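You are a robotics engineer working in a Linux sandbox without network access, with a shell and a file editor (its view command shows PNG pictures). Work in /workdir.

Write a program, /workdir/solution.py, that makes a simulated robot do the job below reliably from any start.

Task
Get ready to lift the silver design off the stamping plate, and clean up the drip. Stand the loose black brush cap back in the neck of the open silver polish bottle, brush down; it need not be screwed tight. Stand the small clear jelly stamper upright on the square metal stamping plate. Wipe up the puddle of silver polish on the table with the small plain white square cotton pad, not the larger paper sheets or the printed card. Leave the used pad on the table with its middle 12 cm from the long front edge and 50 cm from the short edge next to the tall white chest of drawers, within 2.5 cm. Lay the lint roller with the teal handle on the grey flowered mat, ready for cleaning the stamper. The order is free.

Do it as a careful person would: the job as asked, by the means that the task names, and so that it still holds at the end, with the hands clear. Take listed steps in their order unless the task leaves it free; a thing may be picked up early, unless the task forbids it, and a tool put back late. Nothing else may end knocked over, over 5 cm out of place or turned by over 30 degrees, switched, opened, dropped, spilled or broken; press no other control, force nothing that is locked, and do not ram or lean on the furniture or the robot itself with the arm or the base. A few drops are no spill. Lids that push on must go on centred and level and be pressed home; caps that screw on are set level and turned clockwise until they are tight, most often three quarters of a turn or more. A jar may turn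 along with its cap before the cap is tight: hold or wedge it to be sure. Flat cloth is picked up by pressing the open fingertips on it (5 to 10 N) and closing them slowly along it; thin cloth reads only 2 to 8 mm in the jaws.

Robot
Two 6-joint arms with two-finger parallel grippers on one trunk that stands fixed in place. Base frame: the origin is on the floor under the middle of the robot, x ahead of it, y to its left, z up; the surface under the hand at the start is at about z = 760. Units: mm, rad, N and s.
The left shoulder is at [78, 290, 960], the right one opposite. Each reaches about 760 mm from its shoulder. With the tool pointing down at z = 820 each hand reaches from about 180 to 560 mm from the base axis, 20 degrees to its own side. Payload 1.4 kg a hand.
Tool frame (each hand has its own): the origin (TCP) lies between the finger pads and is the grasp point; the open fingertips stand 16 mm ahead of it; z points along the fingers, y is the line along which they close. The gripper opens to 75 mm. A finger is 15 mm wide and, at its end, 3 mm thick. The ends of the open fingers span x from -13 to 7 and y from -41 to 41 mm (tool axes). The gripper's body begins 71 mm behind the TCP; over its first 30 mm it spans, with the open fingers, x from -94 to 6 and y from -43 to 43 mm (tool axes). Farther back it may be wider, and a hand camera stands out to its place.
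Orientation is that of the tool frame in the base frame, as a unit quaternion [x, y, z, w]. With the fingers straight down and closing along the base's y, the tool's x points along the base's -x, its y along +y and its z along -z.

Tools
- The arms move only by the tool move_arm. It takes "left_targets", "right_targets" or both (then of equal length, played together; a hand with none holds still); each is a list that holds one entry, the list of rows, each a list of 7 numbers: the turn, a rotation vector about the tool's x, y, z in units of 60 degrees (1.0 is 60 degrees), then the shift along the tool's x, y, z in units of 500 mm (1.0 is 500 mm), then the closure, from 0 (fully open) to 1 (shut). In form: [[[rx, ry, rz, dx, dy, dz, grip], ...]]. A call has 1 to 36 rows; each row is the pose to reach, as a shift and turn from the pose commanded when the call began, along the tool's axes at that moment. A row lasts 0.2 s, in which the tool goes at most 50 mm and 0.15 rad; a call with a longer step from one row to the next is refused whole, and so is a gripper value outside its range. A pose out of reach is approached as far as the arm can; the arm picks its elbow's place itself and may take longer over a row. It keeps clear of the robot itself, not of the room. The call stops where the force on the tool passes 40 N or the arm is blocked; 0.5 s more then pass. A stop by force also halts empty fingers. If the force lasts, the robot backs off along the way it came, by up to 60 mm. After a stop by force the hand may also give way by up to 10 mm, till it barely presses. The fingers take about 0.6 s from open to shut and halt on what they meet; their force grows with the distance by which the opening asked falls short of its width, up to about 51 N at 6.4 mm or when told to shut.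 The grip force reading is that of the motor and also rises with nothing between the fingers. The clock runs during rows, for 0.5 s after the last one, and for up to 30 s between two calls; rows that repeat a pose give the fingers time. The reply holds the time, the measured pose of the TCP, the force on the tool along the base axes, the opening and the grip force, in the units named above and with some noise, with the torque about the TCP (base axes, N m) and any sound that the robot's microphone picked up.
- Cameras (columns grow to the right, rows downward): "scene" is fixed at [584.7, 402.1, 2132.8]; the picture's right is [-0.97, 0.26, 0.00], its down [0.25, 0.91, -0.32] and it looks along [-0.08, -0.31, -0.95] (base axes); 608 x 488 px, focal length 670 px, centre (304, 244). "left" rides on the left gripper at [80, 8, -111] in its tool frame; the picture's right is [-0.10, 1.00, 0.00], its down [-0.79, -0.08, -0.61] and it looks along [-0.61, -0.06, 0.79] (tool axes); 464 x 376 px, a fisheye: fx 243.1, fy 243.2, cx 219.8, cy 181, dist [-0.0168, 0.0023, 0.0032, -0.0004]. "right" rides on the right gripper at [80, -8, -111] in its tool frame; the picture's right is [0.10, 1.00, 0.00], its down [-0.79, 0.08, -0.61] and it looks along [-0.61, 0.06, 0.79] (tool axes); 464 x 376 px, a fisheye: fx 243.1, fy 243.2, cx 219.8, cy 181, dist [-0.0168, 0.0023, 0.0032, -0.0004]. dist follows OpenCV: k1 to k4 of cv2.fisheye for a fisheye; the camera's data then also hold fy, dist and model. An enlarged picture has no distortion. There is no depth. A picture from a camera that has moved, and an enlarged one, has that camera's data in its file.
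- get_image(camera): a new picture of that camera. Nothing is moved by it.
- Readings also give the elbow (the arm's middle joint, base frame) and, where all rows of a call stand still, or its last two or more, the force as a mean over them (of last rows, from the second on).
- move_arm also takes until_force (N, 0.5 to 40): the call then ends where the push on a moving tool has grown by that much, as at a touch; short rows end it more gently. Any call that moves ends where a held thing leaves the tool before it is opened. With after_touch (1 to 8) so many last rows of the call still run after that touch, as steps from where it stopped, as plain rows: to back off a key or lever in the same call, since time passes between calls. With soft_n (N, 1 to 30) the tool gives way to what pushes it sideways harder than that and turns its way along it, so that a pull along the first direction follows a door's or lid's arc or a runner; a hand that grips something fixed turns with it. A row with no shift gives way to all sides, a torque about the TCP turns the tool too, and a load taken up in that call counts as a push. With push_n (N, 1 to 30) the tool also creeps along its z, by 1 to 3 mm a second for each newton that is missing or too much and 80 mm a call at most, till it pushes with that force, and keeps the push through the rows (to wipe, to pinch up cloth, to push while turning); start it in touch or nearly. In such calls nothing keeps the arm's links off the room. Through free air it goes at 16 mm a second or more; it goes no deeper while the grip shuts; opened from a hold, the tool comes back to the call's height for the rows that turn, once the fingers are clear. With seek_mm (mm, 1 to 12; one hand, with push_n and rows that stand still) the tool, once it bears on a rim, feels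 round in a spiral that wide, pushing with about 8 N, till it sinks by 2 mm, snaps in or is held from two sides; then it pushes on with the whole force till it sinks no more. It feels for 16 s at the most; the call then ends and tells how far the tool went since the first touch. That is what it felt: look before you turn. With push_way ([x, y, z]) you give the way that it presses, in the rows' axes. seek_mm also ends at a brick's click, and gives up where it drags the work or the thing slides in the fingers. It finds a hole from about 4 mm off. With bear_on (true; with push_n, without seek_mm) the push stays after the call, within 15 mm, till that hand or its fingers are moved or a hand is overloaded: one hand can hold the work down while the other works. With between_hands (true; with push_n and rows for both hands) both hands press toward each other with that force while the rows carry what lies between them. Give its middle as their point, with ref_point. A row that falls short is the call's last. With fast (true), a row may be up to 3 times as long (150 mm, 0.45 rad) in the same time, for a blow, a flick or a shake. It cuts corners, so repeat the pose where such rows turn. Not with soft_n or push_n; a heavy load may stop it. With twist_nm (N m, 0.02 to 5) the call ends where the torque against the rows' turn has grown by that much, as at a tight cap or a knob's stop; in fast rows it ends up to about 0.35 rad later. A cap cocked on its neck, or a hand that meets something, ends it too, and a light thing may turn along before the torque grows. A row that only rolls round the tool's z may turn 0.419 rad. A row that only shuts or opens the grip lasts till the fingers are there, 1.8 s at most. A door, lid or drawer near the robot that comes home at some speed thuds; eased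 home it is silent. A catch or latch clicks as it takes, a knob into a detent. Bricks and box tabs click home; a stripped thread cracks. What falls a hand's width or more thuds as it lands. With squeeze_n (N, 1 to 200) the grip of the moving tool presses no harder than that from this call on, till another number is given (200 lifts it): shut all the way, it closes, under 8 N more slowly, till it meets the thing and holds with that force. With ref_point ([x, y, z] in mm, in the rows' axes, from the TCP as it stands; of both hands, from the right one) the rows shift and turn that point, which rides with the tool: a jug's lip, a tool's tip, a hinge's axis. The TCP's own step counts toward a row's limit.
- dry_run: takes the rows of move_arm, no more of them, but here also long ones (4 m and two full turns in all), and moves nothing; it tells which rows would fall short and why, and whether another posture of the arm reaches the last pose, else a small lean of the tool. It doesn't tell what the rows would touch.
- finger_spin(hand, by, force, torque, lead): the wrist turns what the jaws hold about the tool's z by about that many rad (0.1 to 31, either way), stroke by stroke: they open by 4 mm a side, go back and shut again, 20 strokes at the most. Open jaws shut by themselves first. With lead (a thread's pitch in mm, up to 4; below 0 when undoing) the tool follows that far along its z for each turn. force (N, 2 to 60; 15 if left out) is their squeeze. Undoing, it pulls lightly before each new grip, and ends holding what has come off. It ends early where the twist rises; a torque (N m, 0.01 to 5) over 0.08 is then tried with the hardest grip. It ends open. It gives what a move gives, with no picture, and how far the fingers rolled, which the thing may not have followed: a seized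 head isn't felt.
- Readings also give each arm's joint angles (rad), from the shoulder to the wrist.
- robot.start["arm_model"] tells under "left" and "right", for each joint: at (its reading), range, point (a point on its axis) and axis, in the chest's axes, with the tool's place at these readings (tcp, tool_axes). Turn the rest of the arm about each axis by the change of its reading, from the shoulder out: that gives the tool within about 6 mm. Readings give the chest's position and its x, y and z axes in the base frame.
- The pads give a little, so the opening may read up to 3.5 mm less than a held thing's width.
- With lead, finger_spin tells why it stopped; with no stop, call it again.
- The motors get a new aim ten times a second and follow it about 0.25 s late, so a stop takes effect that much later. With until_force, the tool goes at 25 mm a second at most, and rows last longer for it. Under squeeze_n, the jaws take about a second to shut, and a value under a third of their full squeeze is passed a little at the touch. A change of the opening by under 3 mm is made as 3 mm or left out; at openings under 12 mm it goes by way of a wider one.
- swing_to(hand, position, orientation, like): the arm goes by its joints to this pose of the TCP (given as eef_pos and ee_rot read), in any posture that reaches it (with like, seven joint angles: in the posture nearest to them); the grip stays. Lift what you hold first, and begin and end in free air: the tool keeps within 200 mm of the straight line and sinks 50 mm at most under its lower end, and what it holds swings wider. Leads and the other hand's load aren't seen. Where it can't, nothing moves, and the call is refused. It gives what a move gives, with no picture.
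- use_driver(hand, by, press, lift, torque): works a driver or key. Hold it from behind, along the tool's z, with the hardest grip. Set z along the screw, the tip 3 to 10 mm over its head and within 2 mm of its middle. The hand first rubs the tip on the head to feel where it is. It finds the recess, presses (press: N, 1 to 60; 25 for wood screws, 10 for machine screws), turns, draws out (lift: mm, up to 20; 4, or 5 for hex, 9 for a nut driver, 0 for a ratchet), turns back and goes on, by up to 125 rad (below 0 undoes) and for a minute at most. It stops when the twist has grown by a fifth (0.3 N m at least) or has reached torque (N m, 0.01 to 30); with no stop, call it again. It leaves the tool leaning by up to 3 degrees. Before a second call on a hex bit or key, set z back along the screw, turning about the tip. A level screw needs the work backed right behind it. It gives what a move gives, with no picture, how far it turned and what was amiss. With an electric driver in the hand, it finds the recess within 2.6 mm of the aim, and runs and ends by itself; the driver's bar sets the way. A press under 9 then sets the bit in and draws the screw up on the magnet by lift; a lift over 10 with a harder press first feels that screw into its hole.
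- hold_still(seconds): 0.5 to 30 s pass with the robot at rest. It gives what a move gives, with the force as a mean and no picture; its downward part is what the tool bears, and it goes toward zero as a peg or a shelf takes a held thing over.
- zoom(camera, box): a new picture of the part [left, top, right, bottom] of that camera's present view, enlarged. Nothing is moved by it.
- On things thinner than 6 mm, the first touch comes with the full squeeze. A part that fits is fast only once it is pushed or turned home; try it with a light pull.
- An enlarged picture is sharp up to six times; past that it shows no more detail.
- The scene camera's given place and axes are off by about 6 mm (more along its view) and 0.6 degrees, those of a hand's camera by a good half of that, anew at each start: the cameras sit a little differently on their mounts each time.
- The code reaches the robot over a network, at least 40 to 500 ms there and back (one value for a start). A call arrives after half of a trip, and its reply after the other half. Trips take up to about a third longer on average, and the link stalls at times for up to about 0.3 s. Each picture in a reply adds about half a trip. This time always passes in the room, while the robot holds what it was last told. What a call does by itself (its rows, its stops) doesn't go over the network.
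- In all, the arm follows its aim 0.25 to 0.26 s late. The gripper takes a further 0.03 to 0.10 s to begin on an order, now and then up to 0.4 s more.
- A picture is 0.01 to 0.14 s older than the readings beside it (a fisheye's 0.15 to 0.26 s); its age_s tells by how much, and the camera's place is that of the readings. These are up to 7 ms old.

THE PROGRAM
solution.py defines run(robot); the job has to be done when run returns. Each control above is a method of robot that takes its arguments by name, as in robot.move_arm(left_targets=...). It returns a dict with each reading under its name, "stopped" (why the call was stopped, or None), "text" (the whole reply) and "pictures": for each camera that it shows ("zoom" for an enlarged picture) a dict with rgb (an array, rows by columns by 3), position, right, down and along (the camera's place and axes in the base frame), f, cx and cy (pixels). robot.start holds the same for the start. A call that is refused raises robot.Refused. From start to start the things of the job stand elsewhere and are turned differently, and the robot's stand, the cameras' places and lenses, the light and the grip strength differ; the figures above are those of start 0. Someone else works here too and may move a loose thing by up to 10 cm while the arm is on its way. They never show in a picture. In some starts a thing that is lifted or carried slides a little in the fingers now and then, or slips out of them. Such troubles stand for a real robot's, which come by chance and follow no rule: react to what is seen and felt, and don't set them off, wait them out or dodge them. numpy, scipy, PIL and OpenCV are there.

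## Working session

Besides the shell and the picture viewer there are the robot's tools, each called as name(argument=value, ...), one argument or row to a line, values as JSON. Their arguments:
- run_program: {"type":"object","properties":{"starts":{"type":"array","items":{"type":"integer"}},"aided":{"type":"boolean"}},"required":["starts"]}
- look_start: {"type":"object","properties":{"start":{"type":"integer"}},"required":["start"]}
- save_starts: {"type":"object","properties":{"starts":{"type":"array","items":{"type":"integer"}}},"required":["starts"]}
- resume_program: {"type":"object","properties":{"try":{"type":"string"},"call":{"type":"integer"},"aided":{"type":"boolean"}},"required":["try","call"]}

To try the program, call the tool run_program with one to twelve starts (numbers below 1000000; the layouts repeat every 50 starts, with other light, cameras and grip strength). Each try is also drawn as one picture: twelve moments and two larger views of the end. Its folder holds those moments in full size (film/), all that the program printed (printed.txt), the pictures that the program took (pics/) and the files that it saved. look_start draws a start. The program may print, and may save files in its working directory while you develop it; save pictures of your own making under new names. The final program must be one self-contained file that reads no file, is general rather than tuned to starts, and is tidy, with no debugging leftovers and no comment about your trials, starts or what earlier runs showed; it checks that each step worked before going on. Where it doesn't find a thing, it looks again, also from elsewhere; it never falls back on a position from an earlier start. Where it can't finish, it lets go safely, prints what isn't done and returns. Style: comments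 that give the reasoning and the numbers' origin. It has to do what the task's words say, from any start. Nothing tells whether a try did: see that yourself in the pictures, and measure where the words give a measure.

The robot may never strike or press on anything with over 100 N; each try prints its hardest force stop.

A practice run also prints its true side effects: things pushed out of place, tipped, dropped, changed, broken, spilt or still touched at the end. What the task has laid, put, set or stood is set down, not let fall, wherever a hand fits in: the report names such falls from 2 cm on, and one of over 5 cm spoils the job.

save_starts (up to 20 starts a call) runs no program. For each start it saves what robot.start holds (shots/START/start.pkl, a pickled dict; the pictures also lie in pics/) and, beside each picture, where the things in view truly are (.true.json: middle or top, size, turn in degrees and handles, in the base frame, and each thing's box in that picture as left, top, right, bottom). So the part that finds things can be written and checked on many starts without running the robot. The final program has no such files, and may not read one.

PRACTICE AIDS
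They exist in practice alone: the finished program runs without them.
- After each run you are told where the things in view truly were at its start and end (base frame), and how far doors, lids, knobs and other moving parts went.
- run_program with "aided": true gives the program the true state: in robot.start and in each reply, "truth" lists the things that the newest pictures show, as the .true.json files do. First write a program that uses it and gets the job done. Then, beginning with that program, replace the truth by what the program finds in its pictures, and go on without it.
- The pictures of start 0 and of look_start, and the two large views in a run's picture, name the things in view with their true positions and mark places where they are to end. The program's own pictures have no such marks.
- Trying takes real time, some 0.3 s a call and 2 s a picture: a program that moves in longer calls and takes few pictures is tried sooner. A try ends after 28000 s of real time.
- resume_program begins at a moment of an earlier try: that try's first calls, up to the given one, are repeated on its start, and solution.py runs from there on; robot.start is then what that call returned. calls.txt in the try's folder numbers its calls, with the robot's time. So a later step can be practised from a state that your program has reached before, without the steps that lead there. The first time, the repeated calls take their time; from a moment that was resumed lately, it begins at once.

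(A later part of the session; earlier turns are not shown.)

```bash
cd /workdir; cat src/h_job.py; cat devrun.py; cat dev.py
```

```text
# ---------------------------------------------------------------- wiping

class PadSlide:
    """Slides the pad over the table under the fingertips, through stops (x, y, within how many mm).

    At 25 mm a second the pad soaks the polish up; much faster or slower, it shoves it along.
    """

    OPENING, PUSH, STEP = 24.0, 1, 5.0  # the joints' friction adds some newtons to the push

    def __init__(self, arms, survey, stops):
        self.x, self.stops, self.pressing = survey[PAD], stops, False
        places = lifted(np.array([self.x[:2]] + [stop[:2] for stop in stops]), PAD.z + FINGER[3, 2])
        azimuth = np.radians(np.arange(-120, 121, 5.0))
        R, options = leaning(azimuth, 0.0), []
        for arm in arms:
            cost = (azimuth + 0.96 * arm.sign) ** 2  # this way the camera also sees the mat
            for p in polyline(places, 3):
                p = np.tile(p, (len(R), 1))
                cost += stretch(arm, p, R) + crowding(arm, p, R, self.OPENING, survey.obstacles())
            options.append((cost.min(), R[cost.argmin()], arm))
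        self.cost, self.R, self.arm = min(options, key=lambda option: option[0])
        if not np.isfinite(self.cost):
            raise Trouble("neither arm can slide the pad along its way")

    def over(self, height):
        return lifted(self.x, PAD.z + FINGER[3, 2] + height), self.R

    def run(self):
        self.arm.swing([self.arm.aside(300, 400, 0.5), self.arm.solve(*self.over(130))[0]], opening=self.OPENING)
        self.press()
        for *stop, within in self.stops:
            self.slide(stop, within)

    def press(self):
        arm = self.arm
        arm.swing([arm.solve(*self.over(60))[0]], opening=self.OPENING)
        arm.locate()
        for height, reach in ((22, 12), (4, 6)):
            self.x = sight(arm, PAD, self.x, reach)
            arm.approach(*self.over(height))
        self.pressing = True
        arm.play([arm.aim] * 8, push_n=self.PUSH)

    def slide(self, stop, within):
        """The tool trails its aim by up to 5 cm here, so it takes a few goes; each is checked by sight."""
        arm = self.arm
        for _ in range(8):
            way, before = lifted(stop - self.x[:2], 0.0), arm.pose()[0]
            if np.linalg.norm(way) < within:
                return
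            arm.glide(before + way, self.STEP, push_n=self.PUSH)
            arm.locate()
            here = arm.pose()[0]
            self.x = sight(arm, PAD, self.x + at_height(here - before, 0), 10)
            if np.linalg.norm(here[:2] - self.x[:2]) > 14:  # the fingers have slid toward its edge
                self.release()
                self.press()
        if np.linalg.norm(stop - self.x[:2]) > within + 5:
            raise Trouble("the pad does not follow the fingers")

    def clings(self, pressed):
        """Whether the pad is still where the camera saw it under the fingers, not on the table."""
        view = self.arm.picture()
        return PAD.fit(view.placed(pressed.C, pressed.R), self.x, 5)[1] > PAD.fit(view, self.x, 10)[1]

    def release(self):
        """Takes the sideways pull off, lest the hand flick the pad, and lifts.

        A wet pad can cling to the fingertips; then they are spread farther before the next lift.
        """
        arm = self.arm
        for opening in (32, 50, OPEN) if self.pressing else ():
            p, R = arm.forward(arm.joints())
            arm.play(arm.rows([arm.inverse(at_height(p, arm.aim[0][2]), R)[0]], 8))
            arm.jaws(opening)
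            pressed = arm.camera()
            for _ in range(3):  # the aim has crept down by an unknown way
                if arm.camera().C[2] < pressed.C[2] + 12:
                    arm.glide(arm.pose()[0] + 18 * UP, 4)
            arm.locate()
            if not self.clings(pressed):
                break
            arm.glide(self.over(2)[0], 4)
        if self.pressing:
            arm.rise(30)
            arm.swing([arm.inverse(*arm.aim)[0]])
        self.pressing = False


# ---------------------------------------------------------------- the job

class Job:
    """Looks, does the first step that is still open, and looks again, till all are done."""

    TRIES = 4
    FROM_FRONT, FROM_SIDE = 120.0, 500.0  # the pad's place

    def __init__(self, robot):
        self.robot = robot
        self.arms = [Arm(robot, side) for side in ("right", "left")]
        for arm in self.arms:
            for y in (470, 400, 330):  # over the plain table the fingers' outlines are clear
                arm.swing([arm.aside(300, y, 0.6)])
                if arm.find_fingers():
                    break
            arm.park()
        self.mat = Mat(SceneCamera(robot))
        for arm in self.arms:
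            self.calibrate(arm)
        self.survey = self.pad_goal = None
        self.left = {}
        self.wipes = 0

    def calibrate(self, arm):
        """Sees the mat in postures as different as those that the steps will need."""
        arm.mat = self.mat
        for x, y, z, lean, roll in ((-130, 90, 900, 0.25, 0), (-60, 60, 880, 0.55, 1.5), (-60, 60, 880, 0.55, -1.5),
                                    (-30, 40, 880, 0.75, 0)):
            p = at_height(self.mat.centre + [x, -arm.sign * y, 0], z)
            q, spare = arm.solve(p, leaning(np.arctan2(*(p - arm.shoulder)[1::-1]), lean) @ turn(2, roll))
            if spare > 3:
                arm.swing([q])
                arm.locate()
        arm.park()

    # -- finding

    def look(self):
        self.survey = Survey(self.mat, self.left)

    def other_plans(self):
        """The table round the mat from the scene camera, and then from each hand."""
        yield self.survey.around()
        for arm in self.arms[::-1]:
            plans = []
            for x, y, lean in ((-290, 380, 0), (-290, 130, 0), (-130, 100, 0.35), (-130, 300, 0.35)):
                p = at_height(self.mat.centre + [x, -arm.sign * y, 0], 960)
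                out = unit((p - arm.shoulder) * [1, 1, 0])
                R = leaning(np.arctan2(out[1], out[0]), lean)
                if np.isfinite(stretch(arm, p, R)):
                    arm.swing([arm.solve(p, R)[0]], opening=OPEN)
                    centre = at_height(p + 250 * lean * out, MAT_Z)
                    plans.append(Plan([arm.locate() or arm.picture()], centre, (190, 190), 0.6))
            arm.park()
            yield from plans

    def need(self, *shapes):
        plans = self.other_plans()
        while missing := [shape for shape in shapes if self.survey[shape] is None]:
            plan = next(plans, None)
            if plan is None:
                raise Trouble(f"{missing[0].name} is nowhere to be seen")
            for shape in missing:
                self.survey.seek(shape, plan)

    def find_pad_goal(self):
        """Measures from the table's edges. The chest of drawers is on the robot's right.

        That corner is beyond the scene camera's picture, so the right hand looks at it, from where
        it also sees the mat and thus knows its own place. It looks at the front edge, too, where
        the robot's stand hides that from the scene camera.
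        """
        arm, scene, back = self.arms[0], [self.mat.scene.picture()], heading(np.pi)
        x = self.mat.centre[0] - 220
        front = (table_edge(scene, np.array([x, -250, TABLE_Z]), back, 200)
                 or table_edge(scene, np.array([x, -520, TABLE_Z]), back, 80))
        goal = None
        try:
            for dx, dy, z, lean in ((-230, -430, 1000, 0.15), (-260, -480, 1020, 0.2), (-280, -400, 1060, 0.25)):
                p = at_height(self.mat.centre + [dx, dy, 0], z)
                arm.swing([arm.aside(300, 400, 0.5), arm.solve(p, leaning(-0.4, lean))[0]], opening=OPEN)
                self.robot.hold_still(seconds=0.5)
                picture = arm.picture()
                located = self.mat.locate(picture, 12) or self.mat.locate(picture, 36)
                hand = [located or picture]
                point, out = front or table_edge(hand, np.array([x, -560, TABLE_Z]), back, 60) or (None, None)
                if point is None:
                    continue
                right = np.cross(UP, out)
                side = table_edge(hand, point - 40 * out + (-500 - point[1]) / right[1] * right, right, 21)
                if side is not None:
                    goal = point - self.FROM_FRONT * out + ((side[0] - point) @ right - self.FROM_SIDE) * right
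                    if located:
                        break
        finally:
            arm.park()
        if goal is None:
            raise Trouble("the table's corner is not to be seen")
        return goal[:2]

    # -- the steps, and how each is seen to be done

    def perform(self, action):
        try:
            action.run()
        finally:
            with contextlib.suppress(Trouble):
                action.release()
            action.arm.withdraw()

    def cap_is_in(self):
        return self.survey[CAPPED] is not None

    def put_cap_in(self):
        self.need(CAP, BOTTLE)
        errand = CapErrand(self.arms, self.survey)
        self.perform(errand)
        self.left[CAPPED] = errand.bottle

    def stamper_stands(self):
        stamper, plate = self.survey[STAMPER], self.survey[PLATE]
        return stamper is not None and plate is not None and np.linalg.norm(stamper - plate[:2]) < 12

    def stand_stamper(self):
        self.need(STAMPER, PLATE)
        if not self.stamper_stands():
            self.perform(StamperErrand(self.arms, self.survey))

    def roller_lies(self):
        x = self.survey[ROLLER]
        return x is not None and self.survey.on_mat(lifted(x, MAT_Z) + np.outer([-60, 95], heading(x[2])), 0).all()

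    def lay_roller(self):
        self.need(ROLLER)
        if not self.roller_lies():
            self.perform(RollerErrand(self.arms, self.survey))

    def is_wiped(self):
        """The pad holds about nine tenths of the puddle; a few drops remain however often it passes."""
        return self.wipes > 0 and sum(map(len, self.survey.puddles())) < 300

    def wipe(self):
        """Slowly right through the puddle, so that it soaks in, and on to the pad's place."""
        self.need(PAD)
        if self.pad_goal is None:
            self.pad_goal = self.find_pad_goal()
        puddles, pad = self.survey.puddles(), self.survey[PAD][:2]
        middle = puddles[0][:, :2].mean(0)
        along = unit(middle - pad)
        extent = (puddles[0][:, :2] - middle) @ along
        stops = [(*(middle + (extent.min() - 50) * along), 7), (*(middle + (extent.max() + 20) * along), 15)]
        self.slide_pad(stops)
        self.wipes += 1

    def pad_lies(self):
        pad = self.survey[PAD]
        return pad is not None and self.pad_goal is not None and np.linalg.norm(pad[:2] - self.pad_goal) < 11

    def leave_pad(self):
        self.need(PAD)
        if self.pad_goal is None:
            self.pad_goal = self.find_pad_goal()
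        if not self.pad_lies():
            self.slide_pad([])

    def slide_pad(self, stops):
        slide = PadSlide(self.arms, self.survey, stops + [(*self.pad_goal, 6)])
        try:
            self.perform(slide)
        finally:
            self.left[PAD] = slide.x

    def work(self):
        """Returns the steps that are not done. The cap is first, since it lies against the plate."""
        steps = {"stand the brush cap in the bottle": (self.cap_is_in, self.put_cap_in),
                 "stand the stamper on the plate": (self.stamper_stands, self.stand_stamper),
                 "lay the lint roller on the mat": (self.roller_lies, self.lay_roller),
                 "wipe up the puddle": (self.is_wiped, self.wipe),
                 "leave the pad at its place": (self.pad_lies, self.leave_pad)}
        tries = dict.fromkeys(steps, 0)
        while True:
            self.look()
            undone = [name for name, (done, _) in steps.items() if not done()]
            name = min(undone, key=lambda name: tries[name] // 2, default=None)  # after two tries, others go first
            if name is None or tries[name] >= self.TRIES:
                return undone
            tries[name] += 1
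            try:
                steps[name][1]()
            except (Trouble, self.robot.Refused) as trouble:
                print(f"Could not {name} this time: {trouble}")


def run(robot):
    try:
        undone = Job(robot).work()
    except (Trouble, robot.Refused) as trouble:
        print(f"The job is not done: {trouble}")
        return
    print("Not done: " + "; ".join(undone) if undone else "All steps are done.")
"""development wrapper: the sources plus logging"""
import sys,time,traceback; sys.path.insert(0,'/workdir')
import dev,numpy as np
M=dev.load();np.set_printoptions(precision=1,suppress=True,linewidth=200)
LOG=open('log.txt','w');ST={}
def log(*a): print(f"[{ST['r'].n if 'r' in ST else 0}]",*a,file=LOG,flush=True)
def wrap(owner,name,after=None,before=None):
    f=getattr(owner,name)
    def g(*a,**k):
        if before: before(*a,**k)
        r=f(*a,**k)
        if after: after(r,*a,**k)
        return r
    setattr(owner,name,g)
def fit_after(r,shape,view,x,reach,edges=None):
    if edges is None and view.C[2]<1500:
        log('   fit',shape.name,'moved',r[0][:2]-x[:2],np.degrees(r[0][2:]-x[2:]),f'score {r[1]:.2f} reach {reach} camz {view.C[2]:.0f}');dev.keep('fit',view,name=shape.name,x0=x,x=r[0],score=r[1],n=ST['r'].n,reach=reach)
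wrap(M.Shape,'fit',fit_after)
def seek_before(S,shape,plan): pass
def survey_after(r,S,mat,left):
    c=mat.centre;log('SURVEY',' | '.join(f"{k.name[4:]} {np.r_[v[:2]-c[:2],np.degrees(v[2:])]}" for k,v in S.places.items()),'stands',len(S.stands),'puddles',[len(p) for p in S.puddles()],'scores',ST.pop('sc',''))
    for v in mat.views: dev.keep('mat',v,centre=c,yaw=mat.yaw,n=ST['r'].n)
    dev.keep('wideplan',S.wide.view,n=ST['r'].n)
wrap(M.Survey,'__init__',survey_after)
def find_after(r,shape,plan,count=8):
    if r: ST['sc']=ST.get('sc','')+f" {shape.name.split()[-1] if shape is not M.CAPPED else 'capped'} "+'/'.join(f'{s:.2f}' for x,s in [r[0]]+[q for q in r if np.linalg.norm(q[0][:2]-r[0][0][:2])>20][:1])
wrap(M.Shape,'find',find_after);wrap(M.Roller,'find',find_after)
def errand_after(r,e,arms,survey):
    R=M.compose(e.goal,e.grip)[1];log('ERRAND',e.SHAPE.name,e.arm.side,f'cost {e.cost:.1f} lean at place {np.degrees(np.arccos(-R[2,2])):.0f}','grip',e.grip[0],'goal',e.goal[0]-survey.mat.centre,f'{np.degrees(np.arctan2(e.goal[1][1,0],e.goal[1][0,0])):.0f}')
wrap(M.Errand,'__init__',errand_after)
wrap(M.PadSlide,'__init__',lambda r,e,*a:log('PADSLIDE',e.arm.side,f'cost {e.cost:.1f}',np.array(e.stops)))
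def settle_before(a,*x): ST['n0']=ST['r'].n
wrap(M.Arm,'settle',lambda r,a,p,*x:log(f'  settle x{(ST["r"].n-ST["n0"])//3} z {p[2]:.0f}',a.pose()[0]-p),settle_before)
wrap(M.Arm,'approach',lambda r,a,p,R:log(f'  approach z {p[2]:.0f}',a.pose()[0]-p,f'{np.degrees(np.linalg.norm(M.rotvec(a.pose()[1]@R.T))):.1f}deg'))
wrap(M.Arm,'locate',lambda r,a:r is None and log('   no locate at',a.pose()[0]))
wrap(M.Arm,'find_fingers',lambda r,a:r or log('no fingers'))
wrap(M.Arm,'jaws',lambda r,a,o,**k:log('  jaws',o,r))
wrap(M.Errand,'travel',lambda r,e,b:log('  travelled, height',round(e.arm.pose()[0][2]-M.compose(e.base,e.grip)[0][2]),'w',e.arm.width()))
def truth_of(e):
    T=[t for t in ST['r'].last.get('truth') or [] if 'centre' in t];c=e.survey.mat.centre;o=''
    for t in T:
        if t['name']=='flowered work mat': ST['off']=np.r_[c[:2]-t['centre'][:2],0]
    return {t['name']:t for t in sorted(T,key=lambda t:t['centre'][1])}
def grip_before(e,*o): ST['g']=e.grip
def grip_after(view,e,*o):
    p,R=ST['g'];q,Q=e.grip;a=M.rotvec(R.T@Q)[1];log('   grip slip',Q.T@(p-q),f'{np.degrees(a):.1f} q {ST.get("q",0):.2f} w {e.arm.width()}')
    dev.keep('grip',view,name=e.SHAPE.name,taken=ST['g'],grip=e.grip,mount=e.arm.mount,n=ST['r'].n,x=e.x,bottle=getattr(e,'bottle',None),truth=truth_of(e),pose=e.arm.pose())
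wrap(M.Errand,'look_at_grip',grip_after,grip_before)
wrap(M,'search',lambda r,*a:ST.update(q=r[1]))
def cap_truth(e):
    T=truth_of(e)
    if 'polish brush cap' in T and 'silver stamping polish' in T:
        L=[t for t in ST['r'].last['truth'] if t['name']=='polish brush cap' and 'centre' in t];b=T['silver stamping polish'];c=min(L,key=lambda t:np.linalg.norm(np.subtract(t['centre'],b['centre'])))
        return f"true {np.array(c['centre'])-[*b['centre'][:2],0]} tilt {c['tilt']} bottle {b['centre']}"
    return ''
def steer_after(r,e,s,h,*b):
    d=e.where(32)-e.where(31);log(f'  steer s {s:.0f} h {h:.0f} miss',r,f'tilt {np.degrees(np.arccos(-d[2])):.1f} | mid',e.where(30.5)+[0,0,808.5],cap_truth(e))
wrap(M.CapErrand,'steer',steer_after)
wrap(M.CapErrand,'hover',lambda r,e,s,*b:log(f' HOVER {s:.0f} after {(ST["r"].n-ST["n0"])//3} at',e.where(s),cap_truth(e)),settle_before)
wrap(M.CapErrand,'top_height',lambda r,e:log(f' TOP {r:.1f} q {ST["q"]:.2f}',cap_truth(e)))
wrap(M.PadSlide,'press',lambda r,e:log('  pressed',e.arm.pose()[0]-e.over(0)[0]))
wrap(M.PadSlide,'slide',lambda r,e,stop,w:log('  slid, pad off',e.x[:2]-stop,'hand off pad',e.arm.pose()[0]-e.over(0)[0],'F',e.arm.reply[e.arm.side+'_contact_force']))
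wrap(M.PadSlide,'clings',lambda r,e,p:log('  clings',r,'lift',e.arm.camera().C-p.C))
def edge_after(r,views,start,out,half):
    log('  edge',start,out,r);views[0].C[2]<1500 and dev.keep('edge',views[0])
wrap(M,'table_edge',edge_after)
def goal_after(r,j):
    d=j.mat.local(M.at_height(r,761))-[-298,-250];log('PAD GOAL error',d);ST['goal']=d
wrap(M.Job,'find_pad_goal',goal_after)
M.Job.TRIES=2
M.print=lambda *a:(log(*a),print(*a))
def run(robot):
    robot=ST['r']=dev.Rec(robot);t=time.time()
    try: M.run(robot)
    except Exception: log(traceback.format_exc());print(traceback.format_exc()[-900:])
    print('calls',robot.n,'time',robot.last.get('time'),f'real {time.time()-t:.0f}s','goal err',ST.get('goal'))
"""development helpers: build, record and replay"""
import glob,pickle,os,json,numpy as np
from PIL import Image
def source(): return ''.join(open(f).read() for f in sorted(glob.glob('/workdir/src/*.py')))
def load():
    import types,sys
    open('/tmp/built_%d.py'%os.getpid(),'w').write(source())
    m=types.ModuleType('main');exec(compile(source(),'/tmp/built_%d.py'%os.getpid(),'exec'),m.__dict__);return m
def strip(r):
    r=dict(r);r['pictures']={k:{a:b for a,b in v.items() if a!='rgb'} for k,v in r.get('pictures',{}).items()};return r
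class Rec:
    def __init__(s,robot):
        if 'scene' not in robot.start.get('pictures',{}) or 'left' not in robot.start['pictures']:
            st=dict(robot.hold_still(seconds=.5));st['pictures']={c:robot.get_image(camera=c)['pictures'][c] for c in ('scene','left','right')};robot.start=st
        s.r=robot;s.start=robot.start;s.Refused=robot.Refused;s.f=open('calls.pkl','wb');pickle.dump(('start',{},strip(robot.start)),s.f);s.n=0;s.last=robot.start
    def __getattr__(s,name):
        def call(**kw):
            r=getattr(s.r,name)(**kw);s.n+=1;s.last=r;pickle.dump((name,kw,strip(r)),s.f);s.f.flush();return r
        return call
def calls(run):
    out=[];f=open(f'/workdir/runs/{run}/calls.pkl','rb')
    while True:
        try: out.append(pickle.load(f))
        except EOFError: return out
_idx={}
def index(run,C):
    if run not in _idx:
        fs=sorted((f for f in os.listdir(f'/workdir/runs/{run}/pics') if f.endswith('.png') and f[0].isdigit()),key=lambda f:int(f.split('_')[0]))
        nums=sorted({int(f.split('_')[0]) for f in fs})
        ns=[n for n,c in enumerate(C) if c[2]['pictures']]
        _idx[run]=dict(zip(ns,nums))
    return _idx[run]
def reply(run,n,C=None):
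    C=C or calls(run);r=dict(C[n][2]);i=index(run,C)
    r['pictures']={k:dict(v,rgb=np.array(Image.open(f'/workdir/runs/{run}/pics/{i[n]:03d}_{k}.png').convert('RGB'))) for k,v in r['pictures'].items()};return r
def rgb(run,n,C=None): return list(reply(run,n,C)['pictures'].values())[0]['rgb']
class End(BaseException): pass
class Replay:
    class Refused(Exception): pass
    def __init__(s,run): s.run=run;s.C=calls(run);s.n=0;s.start=s.last=reply(run,0,s.C)
    def __getattr__(s,name):
        def call(**kw):
            s.n+=1
            if s.n>=len(s.C) or s.C[s.n][0]!=name: raise End(s.n,name)
            s.last=reply(s.run,s.n,s.C);return s.last
        return call
def things(r):
    T={}
    for o in r['truth']:
        if o['name']=='polish brush cap' and 'polish brush cap' in T and o['tilt']<30: continue
        T[o['name']]=o
    return T
def keep(tag,view,**extra):
    with open('views.pkl','ab') as f: pickle.dump((tag,dict(view.__dict__),extra),f)
def views(run,M):
    out=[];f=open(f'/workdir/runs/{run}/views.pkl','rb')
    while True:
        try: t,d,e=pickle.load(f)
        except EOFError: return out
        v=M.View.__new__(M.View);v.__dict__.update(d);v.tag=t;v.extra=e;out.append(v)
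```

```bash
cd /workdir; cat exp11.py; cat t56.py; cat exp5.py | head -60; ls runs | awk -F_ '{print $1}' | uniq -c | tr '\n' ' '; ls exp*.py; df -h /workdir | tail -1
```

```text
from exp5 import *
PAD.least_close=0.05
def run(robot):
    try: run_(robot)
    except Exception as e:
        import traceback;log(traceback.format_exc());print(repr(e)[:150])
def run_(robot):
    s=int(os.getcwd().split('start')[-1]);v=dict(dict(push=1,step=5,up=None,off=0,op=24,end=38,wait=0,back=5),**VARIANT[s]);print(*(f'{k}{x}' for k,x in VARIANT[s].items()))
    j,a=begin(robot);S=j.survey;P=S.puddles()[0].mean(0)[:2]
    def measure(t):
        mid=at_height(P+[-20,10],760);pl=Plan(j.mat.scene.cover(corners(mid,(100,170)),.4),mid,(100,170),.5);dev.keep('m'+t,pl.view)
    class E(PadSlide):
        def over(s,h): p,R=super().over(h);return p+[0,v['off'],0],R
    def go(to,step,tol):
        for k in range(5):
            way=at_height(to+[0,v['off']]-a.pose()[0][:2],0)
            if np.linalg.norm(way)<tol: break
            a.glide(a.pose()[0]+way,step,push_n=e.PUSH);a.locate()
        e.x=np.r_[a.pose()[0][:2]-[0,v['off']],e.x[2]]
    def snap(t): dev.keep('w'+t,a.picture(),x=e.x)
    measure('0');e=E([a],S,[(*(P+[0,40]),5)]);e.OPENING,e.PUSH=v['op'],v['push']
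    a.swing([a.aside(300,400,.5),a.solve(*e.over(130))[0]],opening=e.OPENING);e.press();go(P-[0,72],5,7)
    if v['up'] is None: go(P+[0,v['end']],v['step'],15)
    else:
        a.play([(a.aim[0]+v['up']*UP,a.aim[1])]*2);p=a.pose()[0];a.glide(at_height(P+[0,v['end']+v['off']],p[2]),v['step']);a.locate();e.x=np.r_[a.pose()[0][:2]-[0,v['off']],e.x[2]]
    snap('0');log('F',a.reply['right_contact_force'],a.pose()[0]);e.PUSH=1
    if v['wait']: robot.hold_still(seconds=v['wait']);snap('1')
    go(P-[0,75],v['back'],15);e.release();a.withdraw();measure('1')
VARIANT={9:dict(up=1.5),1:dict(up=1.5),6:dict(up=3),13:dict(step=4),0:dict(step=6),4:dict(up=1.5,step=3),19:dict(up=1.5,step=7),2:dict(off=-15),8:dict(off=-15,step=2.5),7:dict(op=8),10:dict(push=6,wait=20),11:dict(op=40,push=4)}
from data import *
ims=[]
for run in sorted(d[5:] for p in sys.argv[1:] for d in glob.glob(f'runs/{p}*')):
    name=open(f'runs/{run}/printed.txt').read().replace('\n',' ')[:60]
    try: A=dev.views(run,M)
    except Exception: continue
    V=[v for v in A if v.tag[0]=='m' and v.tag!='mat']
    if len(V)<2: print(run,name,'--');continue
    pls=[Plan([v],v.hit(np.array(v.size/2),760),np.array(v.rgb.shape[:2])*.25-1,.5) for v in V];pl=pls[0];P=pl.points.mean((0,1))+[20,-10,0]
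    hole=(np.linalg.norm((pl.points-P)/[26,32,1],axis=-1)<1)|(block(PAD.find(pl,2)[0][0],0,0,(31,31))[0](pl.points)<=0)
    r=cv2.GaussianBlur(pl.view.rgb.astype(np.float32),(0,0),1)
    for col in range(r.shape[1]):
        m=hole[:,col]
        if m.any():
            for ch in range(3): r[m,col,ch]=np.interp(np.where(m)[0],np.where(~m)[0],r[~m,col,ch])
    line=f'{run:12s}{name:34s}'
    for k,pl in enumerate(pls):
        q=np.log(cv2.GaussianBlur(pl.view.rgb.astype(np.float32),(0,0),1)+1)-np.log(r+1);q-=np.median(q,(0,1));t=q[...,2]-q[...,0];x=PAD.find(pl,2)[0][0];dd=block(x,0,0,(27.5,27.5))[0](pl.points)
        near=(np.abs(pl.points-P-[0,25,0])[...,:2]<[55,85]).all(-1)&(dd>2)
        if k==0: top=np.median(t[np.linalg.norm(pl.points-P,axis=-1)<10]);continue
        bead=broad((t>.55*top)&near,1);film=broad((q.mean(2)<-.035)&near,1)&~bead
        line+=f' | pad {np.exp(np.median(q[block(x,0,0,(20,20))[0](pl.points)<=0])):.2f} bead {bead.sum()/4:4.0f} film {film.sum()/4:5.0f}'
        im=np.uint8(np.clip(150*np.exp(2.5*q),0,255))[110:370,90:560];ims.append(label(cv2.resize(im,None,fx=.68,fy=.68,interpolation=cv2.INTER_AREA),f'{run[9:]} {name}'))
    print(line)
save('v/a.png',tile(ims,4))
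import os,devrun,dev;from devrun import M,log,ST
globals().update({k:v for k,v in M.__dict__.items() if not k.startswith('__') and k not in('run','print')})
def begin(robot):
    robot=ST['r']=dev.Rec(robot);j=Job.__new__(Job);j.robot=robot;j.arms=[Arm(robot,s) for s in ('right','left')];a=j.arms[0]
    a.swing([a.aside(300,470,.6)]);a.find_fingers()
    for b in j.arms: b.park()
    j.mat=Mat(SceneCamera(robot));j.calibrate(a);j.left={};j.survey=j.pad_goal=None;j.look();return j,a
def run(robot):
    try: run_(robot)
    except Exception as e:
        import traceback;log(traceback.format_exc());print(repr(e)[:150])
def run_(robot):
    s=int(os.getcwd().split('start')[-1]);j,a=begin(robot);c=j.mat.centre;S=j.survey
    P=S.puddles()[0].mean(0)[:2];goal=P+[0,-130]
    def measure(t):
        if t!='0':
            p,R=a.pose();a.swing([a.solve(at_height(p,910),R)[0]]);a.park()
        mid=at_height(P+[0,-30],760);pl=Plan(j.mat.scene.cover(corners(mid,(80,150)),.4),mid,(80,150),.5);dev.keep('m'+t,pl.view)
        x=PAD.find(pl,3)[0][0];S.places[PAD]=x;return x
    def new(op=24,push=4):
        e=PadSlide([a],S,[(*goal,5)]);e.OPENING,e.PUSH=op,push;a.swing([a.aside(300,400,.5),a.solve(*e.over(130))[0]],opening=op);e.press();return e
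    def go(e,to,step): a.glide(at_height(to-a.pose()[0][:2],0),e.R,step,push_n=e.PUSH)
    def snap(t): dev.keep('w'+t,a.enlarged(np.array([a.pose()[0]-15*UP]),90));log(t,a.width(),a.pose()[0]-at_height(P,760),a.reply['right_contact_force'])
    def pinch():
        e=new(40,7)
        for op in (34,28,22,16,10,5,0): a.play([a.aim]*2,op,push_n=7)
        snap('pinched');e.release();a.locate();snap('lifted');return e
    def lay(e,at):
        e.x=np.r_[at,0];a.swing([a.solve(*e.over(35))[0]]);a.locate();a.settle(*e.over(12),2,2);a.shift(*e.over(7));a.play([a.aim]*8,push_n=2);e.pressing=True;snap('laid')
    def wait(t,f):
        for _ in range(int(t/7)): a.play([a.aim]*33,push_n=f)
    def bead():
        j.look();L=j.survey.puddles();return L[0].mean(0)[:2] if L else P
    measure('0');v=VARIANT[s];print(v)
    if v=='dab':
        e=pinch();lay(e,P);a.play([a.aim]*3,16,push_n=2);a.play([a.aim]*3,28,push_n=2);a.play([a.aim]*3,38,push_n=2);e.release();measure('1');j.robot.hold_still(seconds=30);measure('2')
        e=new();wait(14,4);go(e,goal,3);e.release();measure('3')
    if v=='held':
        e=pinch();lay(e,P);e.PUSH=4;wait(7,4)
        for d in ((0,30),(0,-40),(20,-30),(20,40),(-20,40),(-20,-40),(0,0)): go(e,P+d,5)
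        snap('wiped');e.release();lay(e,goal);a.play([a.aim]*3,30,push_n=2);e.release();measure('1')
    if v=='fast':
        e=new();go(e,P-[0,65],5);go(e,P+[0,6],20);e.release();measure('1');j.robot.hold_still(seconds=30);measure('2');e=new();go(e,goal,3);e.release();measure('3')
    if v=='light':
        e=new(24,1);go(e,P-[0,62],5);go(e,P+[0,30],.25);snap('end');go(e,goal,5);e.release();measure('1')
    if v=='hard':
        e=new(24,12);go(e,P-[0,62],5);go(e,P+[0,30],1);snap('end');go(e,goal,5);e.release();measure('1')
    if v=='slide+dab':
        e=new();go(e,P-[0,62],5);go(e,P+[0,10],.5);go(e,goal,5);e.release();measure('1');b=bead()
        e=pinch();lay(e,b);wait(14,2);a.play([a.aim]*3,28,push_n=2);a.play([a.aim]*3,38,push_n=2);e.release();measure('2');e=new();go(e,goal,3);e.release();measure('3')
VARIANT={1:'dab',4:'held',6:'fast',9:'light',13:'hard',19:'slide+dab'}
      1 003       1 004       1 005       6 006       1 007       1 008       1 009       2 010       1 011       2 012       1 013       1 014       2 015       2 016       2 017       2 018       2 019       2 020       2 021       2 022       2 023       1 024       1 025      12 026       2 027       6 028       6 029       4 030       3 031       3 032       8 033       2 034       1 035       1 036       3 037       1 038      10 039       4 040       4 041      12 042 exp1.py
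exp10.py
exp11.py
exp2.py
exp3.py
exp4.py
exp5.py
exp6.py
exp7.py
exp8.py
exp9.py
/dev/vda        252G  6.6G   75G   9% /
```

```bash
cd /workdir; python t56.py 041_ 042_ 040_start5 2>&1 | tail -20
```

```text
040_start5 Could not stand the brush cap in the bottle this time: the o --
041_start1 [None, None] [0.6 4.4 0.7] [None, None] [ 0.9  3.7 -0.4] [No --
041_start13 [None, None] [1.8 3.2 3.6] [None, None] [1.9 2.1 2.7] [None, --
041_start3 [None, None] [-1.3  5.3  3.7] [None, None] [-0.8  4.2  2.6]  --
041_start8 [None, None] [0.5 2.5 3.6] [None, None] [0.7 1.  2.4] [None, --
042_start1  up1.5                              | pad 0.72 bead  227 film  1299
042_start10 push6 wait20                       | pad 0.74 bead  171 film  1171
042_start11 op40 push4                         | pad 0.73 bead  262 film  1119
042_start13 step4                              | pad 0.88 bead  276 film  1130
042_start19 up1.5 step7                        | pad 0.93 bead  375 film  1100
042_start2  off-15                             | pad 0.72 bead  285 film   850
042_start4  up1.5 step3                        | pad 0.82 bead  232 film  1106
042_start6  up3                                | pad 0.72 bead  302 film  1278
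042_start7  op8                                | pad 0.72 bead  180 film   997
042_start8  off-15 step2.5                     | pad 0.86 bead  445 film   996
042_start9  up1.5                              | pad 0.71 bead  188 film  1275
```

View /workdir/v/a.png

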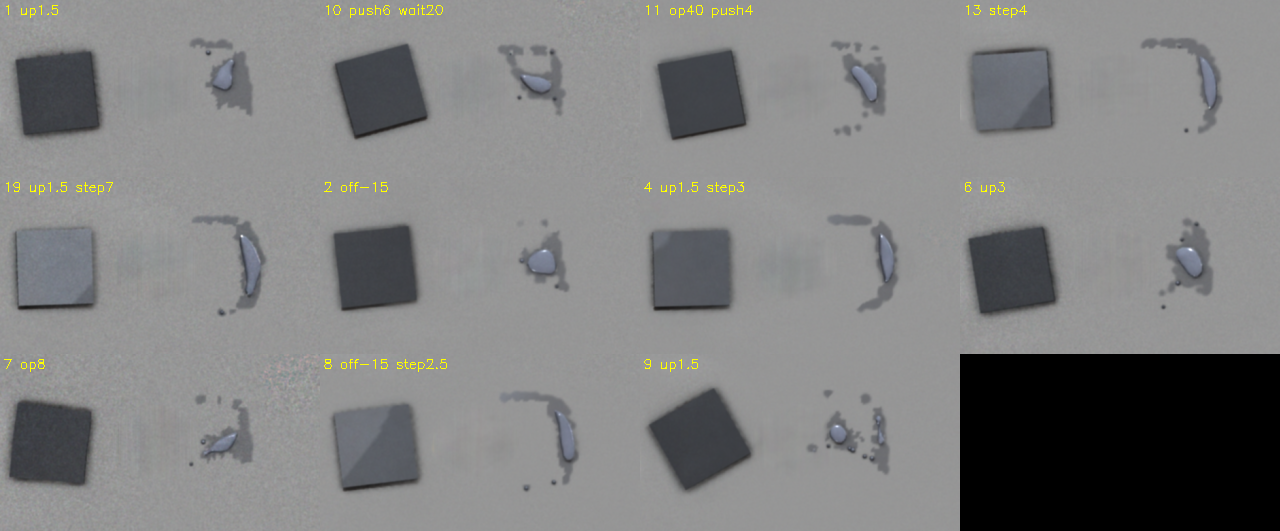

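```bash
cd /workdir; cat > t60.py <<'E'
from data import *
ims=[]
for run in sys.argv[1:]:
    A=dev.views(run,M)
    for v in A:
        if v.tag in('m0','m1'): ims.append(label(v.rgb[100:370,60:580],run+' '+v.tag))
save('v/a.png',tile(ims,2))
E
python t60.py 042_start13 042_start7 042_start8
```

```text
(no output)
```

View /workdir/v/a.png

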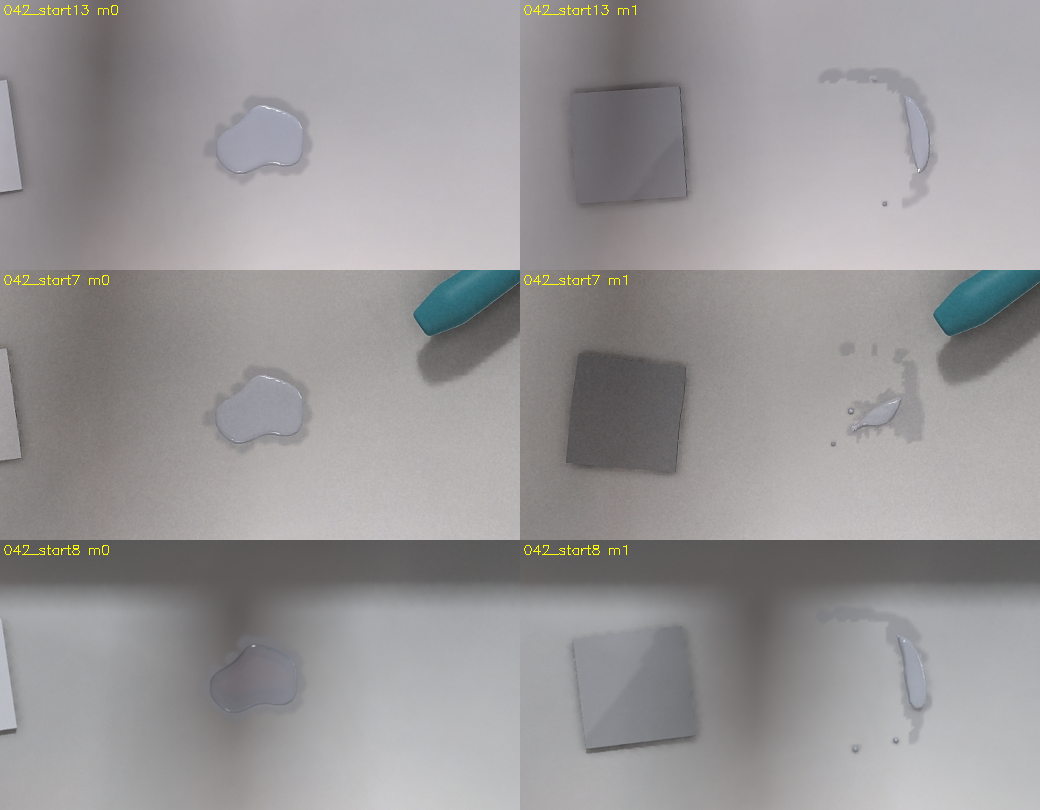

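```bash
cd /workdir; python t56.py 028_ 029_ 030_ 031_ 032_ 033_ 034_ 035_ 036_ 037_ 038_ 2>&1 | grep -v -- '--$' | cut -c1-220
```

```text
029_start1  dab Trouble('the cotton pad is not where it was')  | pad 0.95 bead 3092 film   342 | pad 0.95 bead 3017 film   343
029_start19 slide+dab Trouble('the cotton pad is not where it was')  | pad 0.93 bead 11460 film    73 | pad 0.90 bead 10982 film    94
029_start4  held                               | pad 0.89 bead 9649 film    69
029_start6  fast Trouble('the cotton pad is not where it was')  | pad 0.95 bead 10023 film   107 | pad 0.92 bead 10086 film    93
029_start9  light                              | pad 0.91 bead 8432 film   212
030_start1  sides Refused('row 1 steps farther than a row can; nothing m | pad 0.95 bead  457 film   890 | pad 0.90 bead  338 film   781
030_start6  strokes                            | pad 0.91 bead  281 film  1067
030_start9  spiral                             | pad 0.85 bead   76 film  3840
031_start1  1 1                                | pad 0.94 bead  444 film  1004 | pad 1.00 bead  170 film   352 | pad 0.91 bead  300 film   547 | pad 0.91 bead  214 film  3054 | pad 0.90 bead  233 film  3417 | pad 0.91 be
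031_start6  1 5                                | pad 0.73 bead  381 film  1526 | pad 0.72 bead  297 film  1413 | pad 0.72 bead   92 film  2860 | pad 0.73 bead  140 film  3418 | pad 0.72 bead    0 film  4245 | pad 0.72 be
031_start9  5 2                                | pad 0.87 bead  396 film  1473 | pad 0.82 bead  234 film  1644 | pad 0.82 bead  169 film  3233 | pad 0.82 bead  167 film  6503 | pad 0.82 bead  115 film  7396 | pad 0.83 be
032_start1  1 5                                | pad 0.73 bead  144 film  1616 | pad 0.72 bead  223 film  3454 | pad 0.72 bead    0 film  6851 | pad 0.72 bead    0 film  6805 | pad 0.72 bead    0 film  6806
032_start6  1 10 Trouble('neither arm can slide the pad along its way')  | pad 0.89 bead  552 film  1460 | pad 1.00 bead  144 film   587
032_start9  3 20                               | pad 0.88 bead  392 film  1484 | pad 0.81 bead  316 film  1343 | pad 0.81 bead    1 film  3183 | pad 0.81 bead    0 film  3108 | pad 0.81 bead    0 film  3062
033_start0  1 1.5 3                            | pad 0.96 bead  405 film  1175
033_start1  1 3 None                           | pad 0.85 bead  405 film  1438
033_start13 9 5 None                           | pad 0.73 bead  136 film  1325
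033_start19 1 5 1.5                            | pad 0.71 bead   13 film  1916
033_start2  7 2 pinch                          | pad 1.00 bead  471 film   918
033_start4  1 7 None                           | pad 0.93 bead  387 film  1792
033_start6  4 5 None                           | pad 0.73 bead  110 film  1604
033_start9  1 5 None                           | pad 0.72 bead  244 film  1693
```

```bash
cd /workdir; python - <<'E'
from ed import *
f='src/e_things.py'
sub(f,'''        maps, cue = np.array(self.scans(plan)), self.cue(plan)
        scores, found = maps.max(0) + cue, []
''','''        best, which = np.full_like(plan.relief, -9), np.zeros(plan.relief.shape, np.uint8)
        for index, scan in enumerate(self.scans(plan)):
            which[scan > best] = index
            best = np.maximum(best, scan)
        cue = self.cue(plan)
        scores, found = best + cue, []
''')
sub(f,"self.headings[maps[:, row, column].argmax():][:1])","self.headings[which[k]:][:1])")
sub(f,"        return [plan.scan(self.lines(np.array([0, 0, angle]), 1e4 * UP)) for angle in self.headings]","        return (plan.scan(self.lines(np.array([0, 0, angle]), 1e4 * UP)) for angle in self.headings)")
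E
cat t58.py; python t58.py 2>&1 | tail
```

```text
import resource,dev,sys
M=dev.load();r=dev.Replay('040_start8')
def mem(t): print(t,resource.getrusage(0).ru_maxrss//1024,end='; ')
for C,n in ((M.Mat,'refresh'),(M.Survey,'__init__'),(M.Errand,'__init__'),(M.Arm,'find_fingers'),(M.Job,'calibrate')):
    def w(f,t):
        def g(*a,**k): x=f(*a,**k);mem(t);return x
        return g
    setattr(C,n,w(getattr(C,n),C.__name__+n))
mem('start')
try: M.Job(r).work()
except dev.End as e: print(e)
start 109; Armfind_fingers 131; Armfind_fingers 132; Matrefresh 238; Jobcalibrate 246; Jobcalibrate 246; Matrefresh 280; Survey__init__ 728; Errand__init__ 728; (62, 'move_arm')Traceback (most recent call last):
  File "<stdin>", line 3, in <module>
  File "/workdir/ed.py", line 2, in sub
    s=open('/workdir/src/'+f).read();assert s.count(a)>=1,(f,a);assert n==0 or s.count(a)==n,(f,a,s.count(a));open('/workdir/src/'+f,'w').write(s.replace(a,b))
      ~~~~^^^^^^^^^^^^^^^^^^^
FileNotFoundError: [Errno 2] No such file or directory: '/workdir/src/src/e_things.py'
```

```bash
cd /workdir; python - <<'E'
from ed import *
f='e_things.py'
sub(f,'''        maps, cue = np.array(self.scans(plan)), self.cue(plan)
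        scores, found = maps.max(0) + cue, []
''','''        best, which = np.full_like(plan.relief, -9), np.zeros(plan.relief.shape, np.uint8)
        for index, scan in enumerate(self.scans(plan)):
            which[scan > best] = index
            best = np.maximum(best, scan)
        cue = self.cue(plan)
        scores, found = best + cue, []
''')
sub(f,"self.headings[maps[:, row, column].argmax():][:1])","self.headings[which[k]:][:1])")
sub(f,"        return [plan.scan(self.lines(np.array([0, 0, angle]), 1e4 * UP)) for angle in self.headings]","        return (plan.scan(self.lines(np.array([0, 0, angle]), 1e4 * UP)) for angle in self.headings)")
E
python t58.py 2>&1 | tail
```

```text
start 109; Armfind_fingers 131; Armfind_fingers 131; Matrefresh 237; Jobcalibrate 246; Jobcalibrate 246; Matrefresh 280; Survey__init__ 313; Errand__init__ 314; (62, 'move_arm')
```

```bash
cd /workdir; cat > exp12.py <<'E'
from exp5 import *
PAD.least_close=0.05
def run(robot):
    try: run_(robot)
    except Exception as e:
        import traceback;log(traceback.format_exc());print(repr(e)[:150])
def run_(robot):
    s=int(os.getcwd().split('start')[-1]);v=VARIANT[s];print(v)
    j,a=begin(robot);S=j.survey;P=S.puddles()[0].mean(0)[:2]
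    def measure(t):
        mid=at_height(P+[-20,10],760);pl=Plan(j.mat.scene.cover(corners(mid,(100,170)),.4),mid,(100,170),.5);dev.keep('m'+t,pl.view)
        S.places[PAD]=PAD.find(pl,3)[0][0]
    def go(to,step=5,tol=10):
        for k in range(5):
            way=at_height(to-a.pose()[0][:2],0)
            if np.linalg.norm(way)<tol: break
            a.glide(a.pose()[0]+way,step,push_n=e.PUSH);a.locate()
        e.x=np.r_[a.pose()[0][:2],e.x[2]];log('at',a.pose()[0][:2]-P,'to',to-P,k)
    def path(stops,step=5):
        p=a.pose()[0];a.glide([p+at_height(d,0) for d in stops],step,push_n=e.PUSH);a.locate();log('path end',a.pose()[0][:2]-P)
    def new():
        e=PadSlide([a],S,[(*(P+[0,40]),5)]);a.swing([a.aside(300,400,.5),a.solve(*e.over(130))[0]],opening=e.OPENING);e.press();return e
    def done(t): go(P-[0,75],5,15);e.release();a.withdraw();measure(t)
    measure('0');e=new();go(P-[0,72],5,7);go(P+[0,38],5,15)
    if v=='wait':
        done('1')
        for _ in range(12): robot.hold_still(seconds=30)
        measure('2');e=new();go(P+[0,38],5,15)
    if v=='rest':
        go(P+[0,55],5,6)
        for _ in range(6): robot.hold_still(seconds=30)
    if v.startswith('circle'):
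        r=float(v[6:]);t=np.linspace(0,6*np.pi,73);path(np.c_[r*np.sin(t),r*(1-np.cos(t))*.7])
    if v=='far': go(P+[0,85])
    if v=='farfast': go(P+[0,85],15)
    if v=='ystrokes':
        for _ in range(2): go(P+[0,75]);go(P+[0,25])
    if v=='xstrokes':
        go(P+[0,55])
        for _ in range(2): go(P+[-25,55]);go(P+[25,55])
    if v=='faststrokes':
        for _ in range(3): go(P+[0,75],15);go(P+[0,15],15)
    if v=='slowstrokes':
        for _ in range(2): go(P+[0,70],1.5);go(P+[0,25],1.5)
    if v=='hardstrokes':
        e.PUSH=8
        for _ in range(2): go(P+[0,75]);go(P+[0,25])
        e.PUSH=1
    done('3')
VARIANT={9:'wait',1:'rest',6:'circle15',13:'circle28',0:'far',4:'ystrokes',19:'xstrokes',2:'faststrokes',8:'slowstrokes',7:'hardstrokes',10:'farfast',11:'circle20'}
E
printf "import sys; sys.path.insert(0,'/workdir')\nfrom exp12 import run\n" > solution.py
```

```text
(no output)
```

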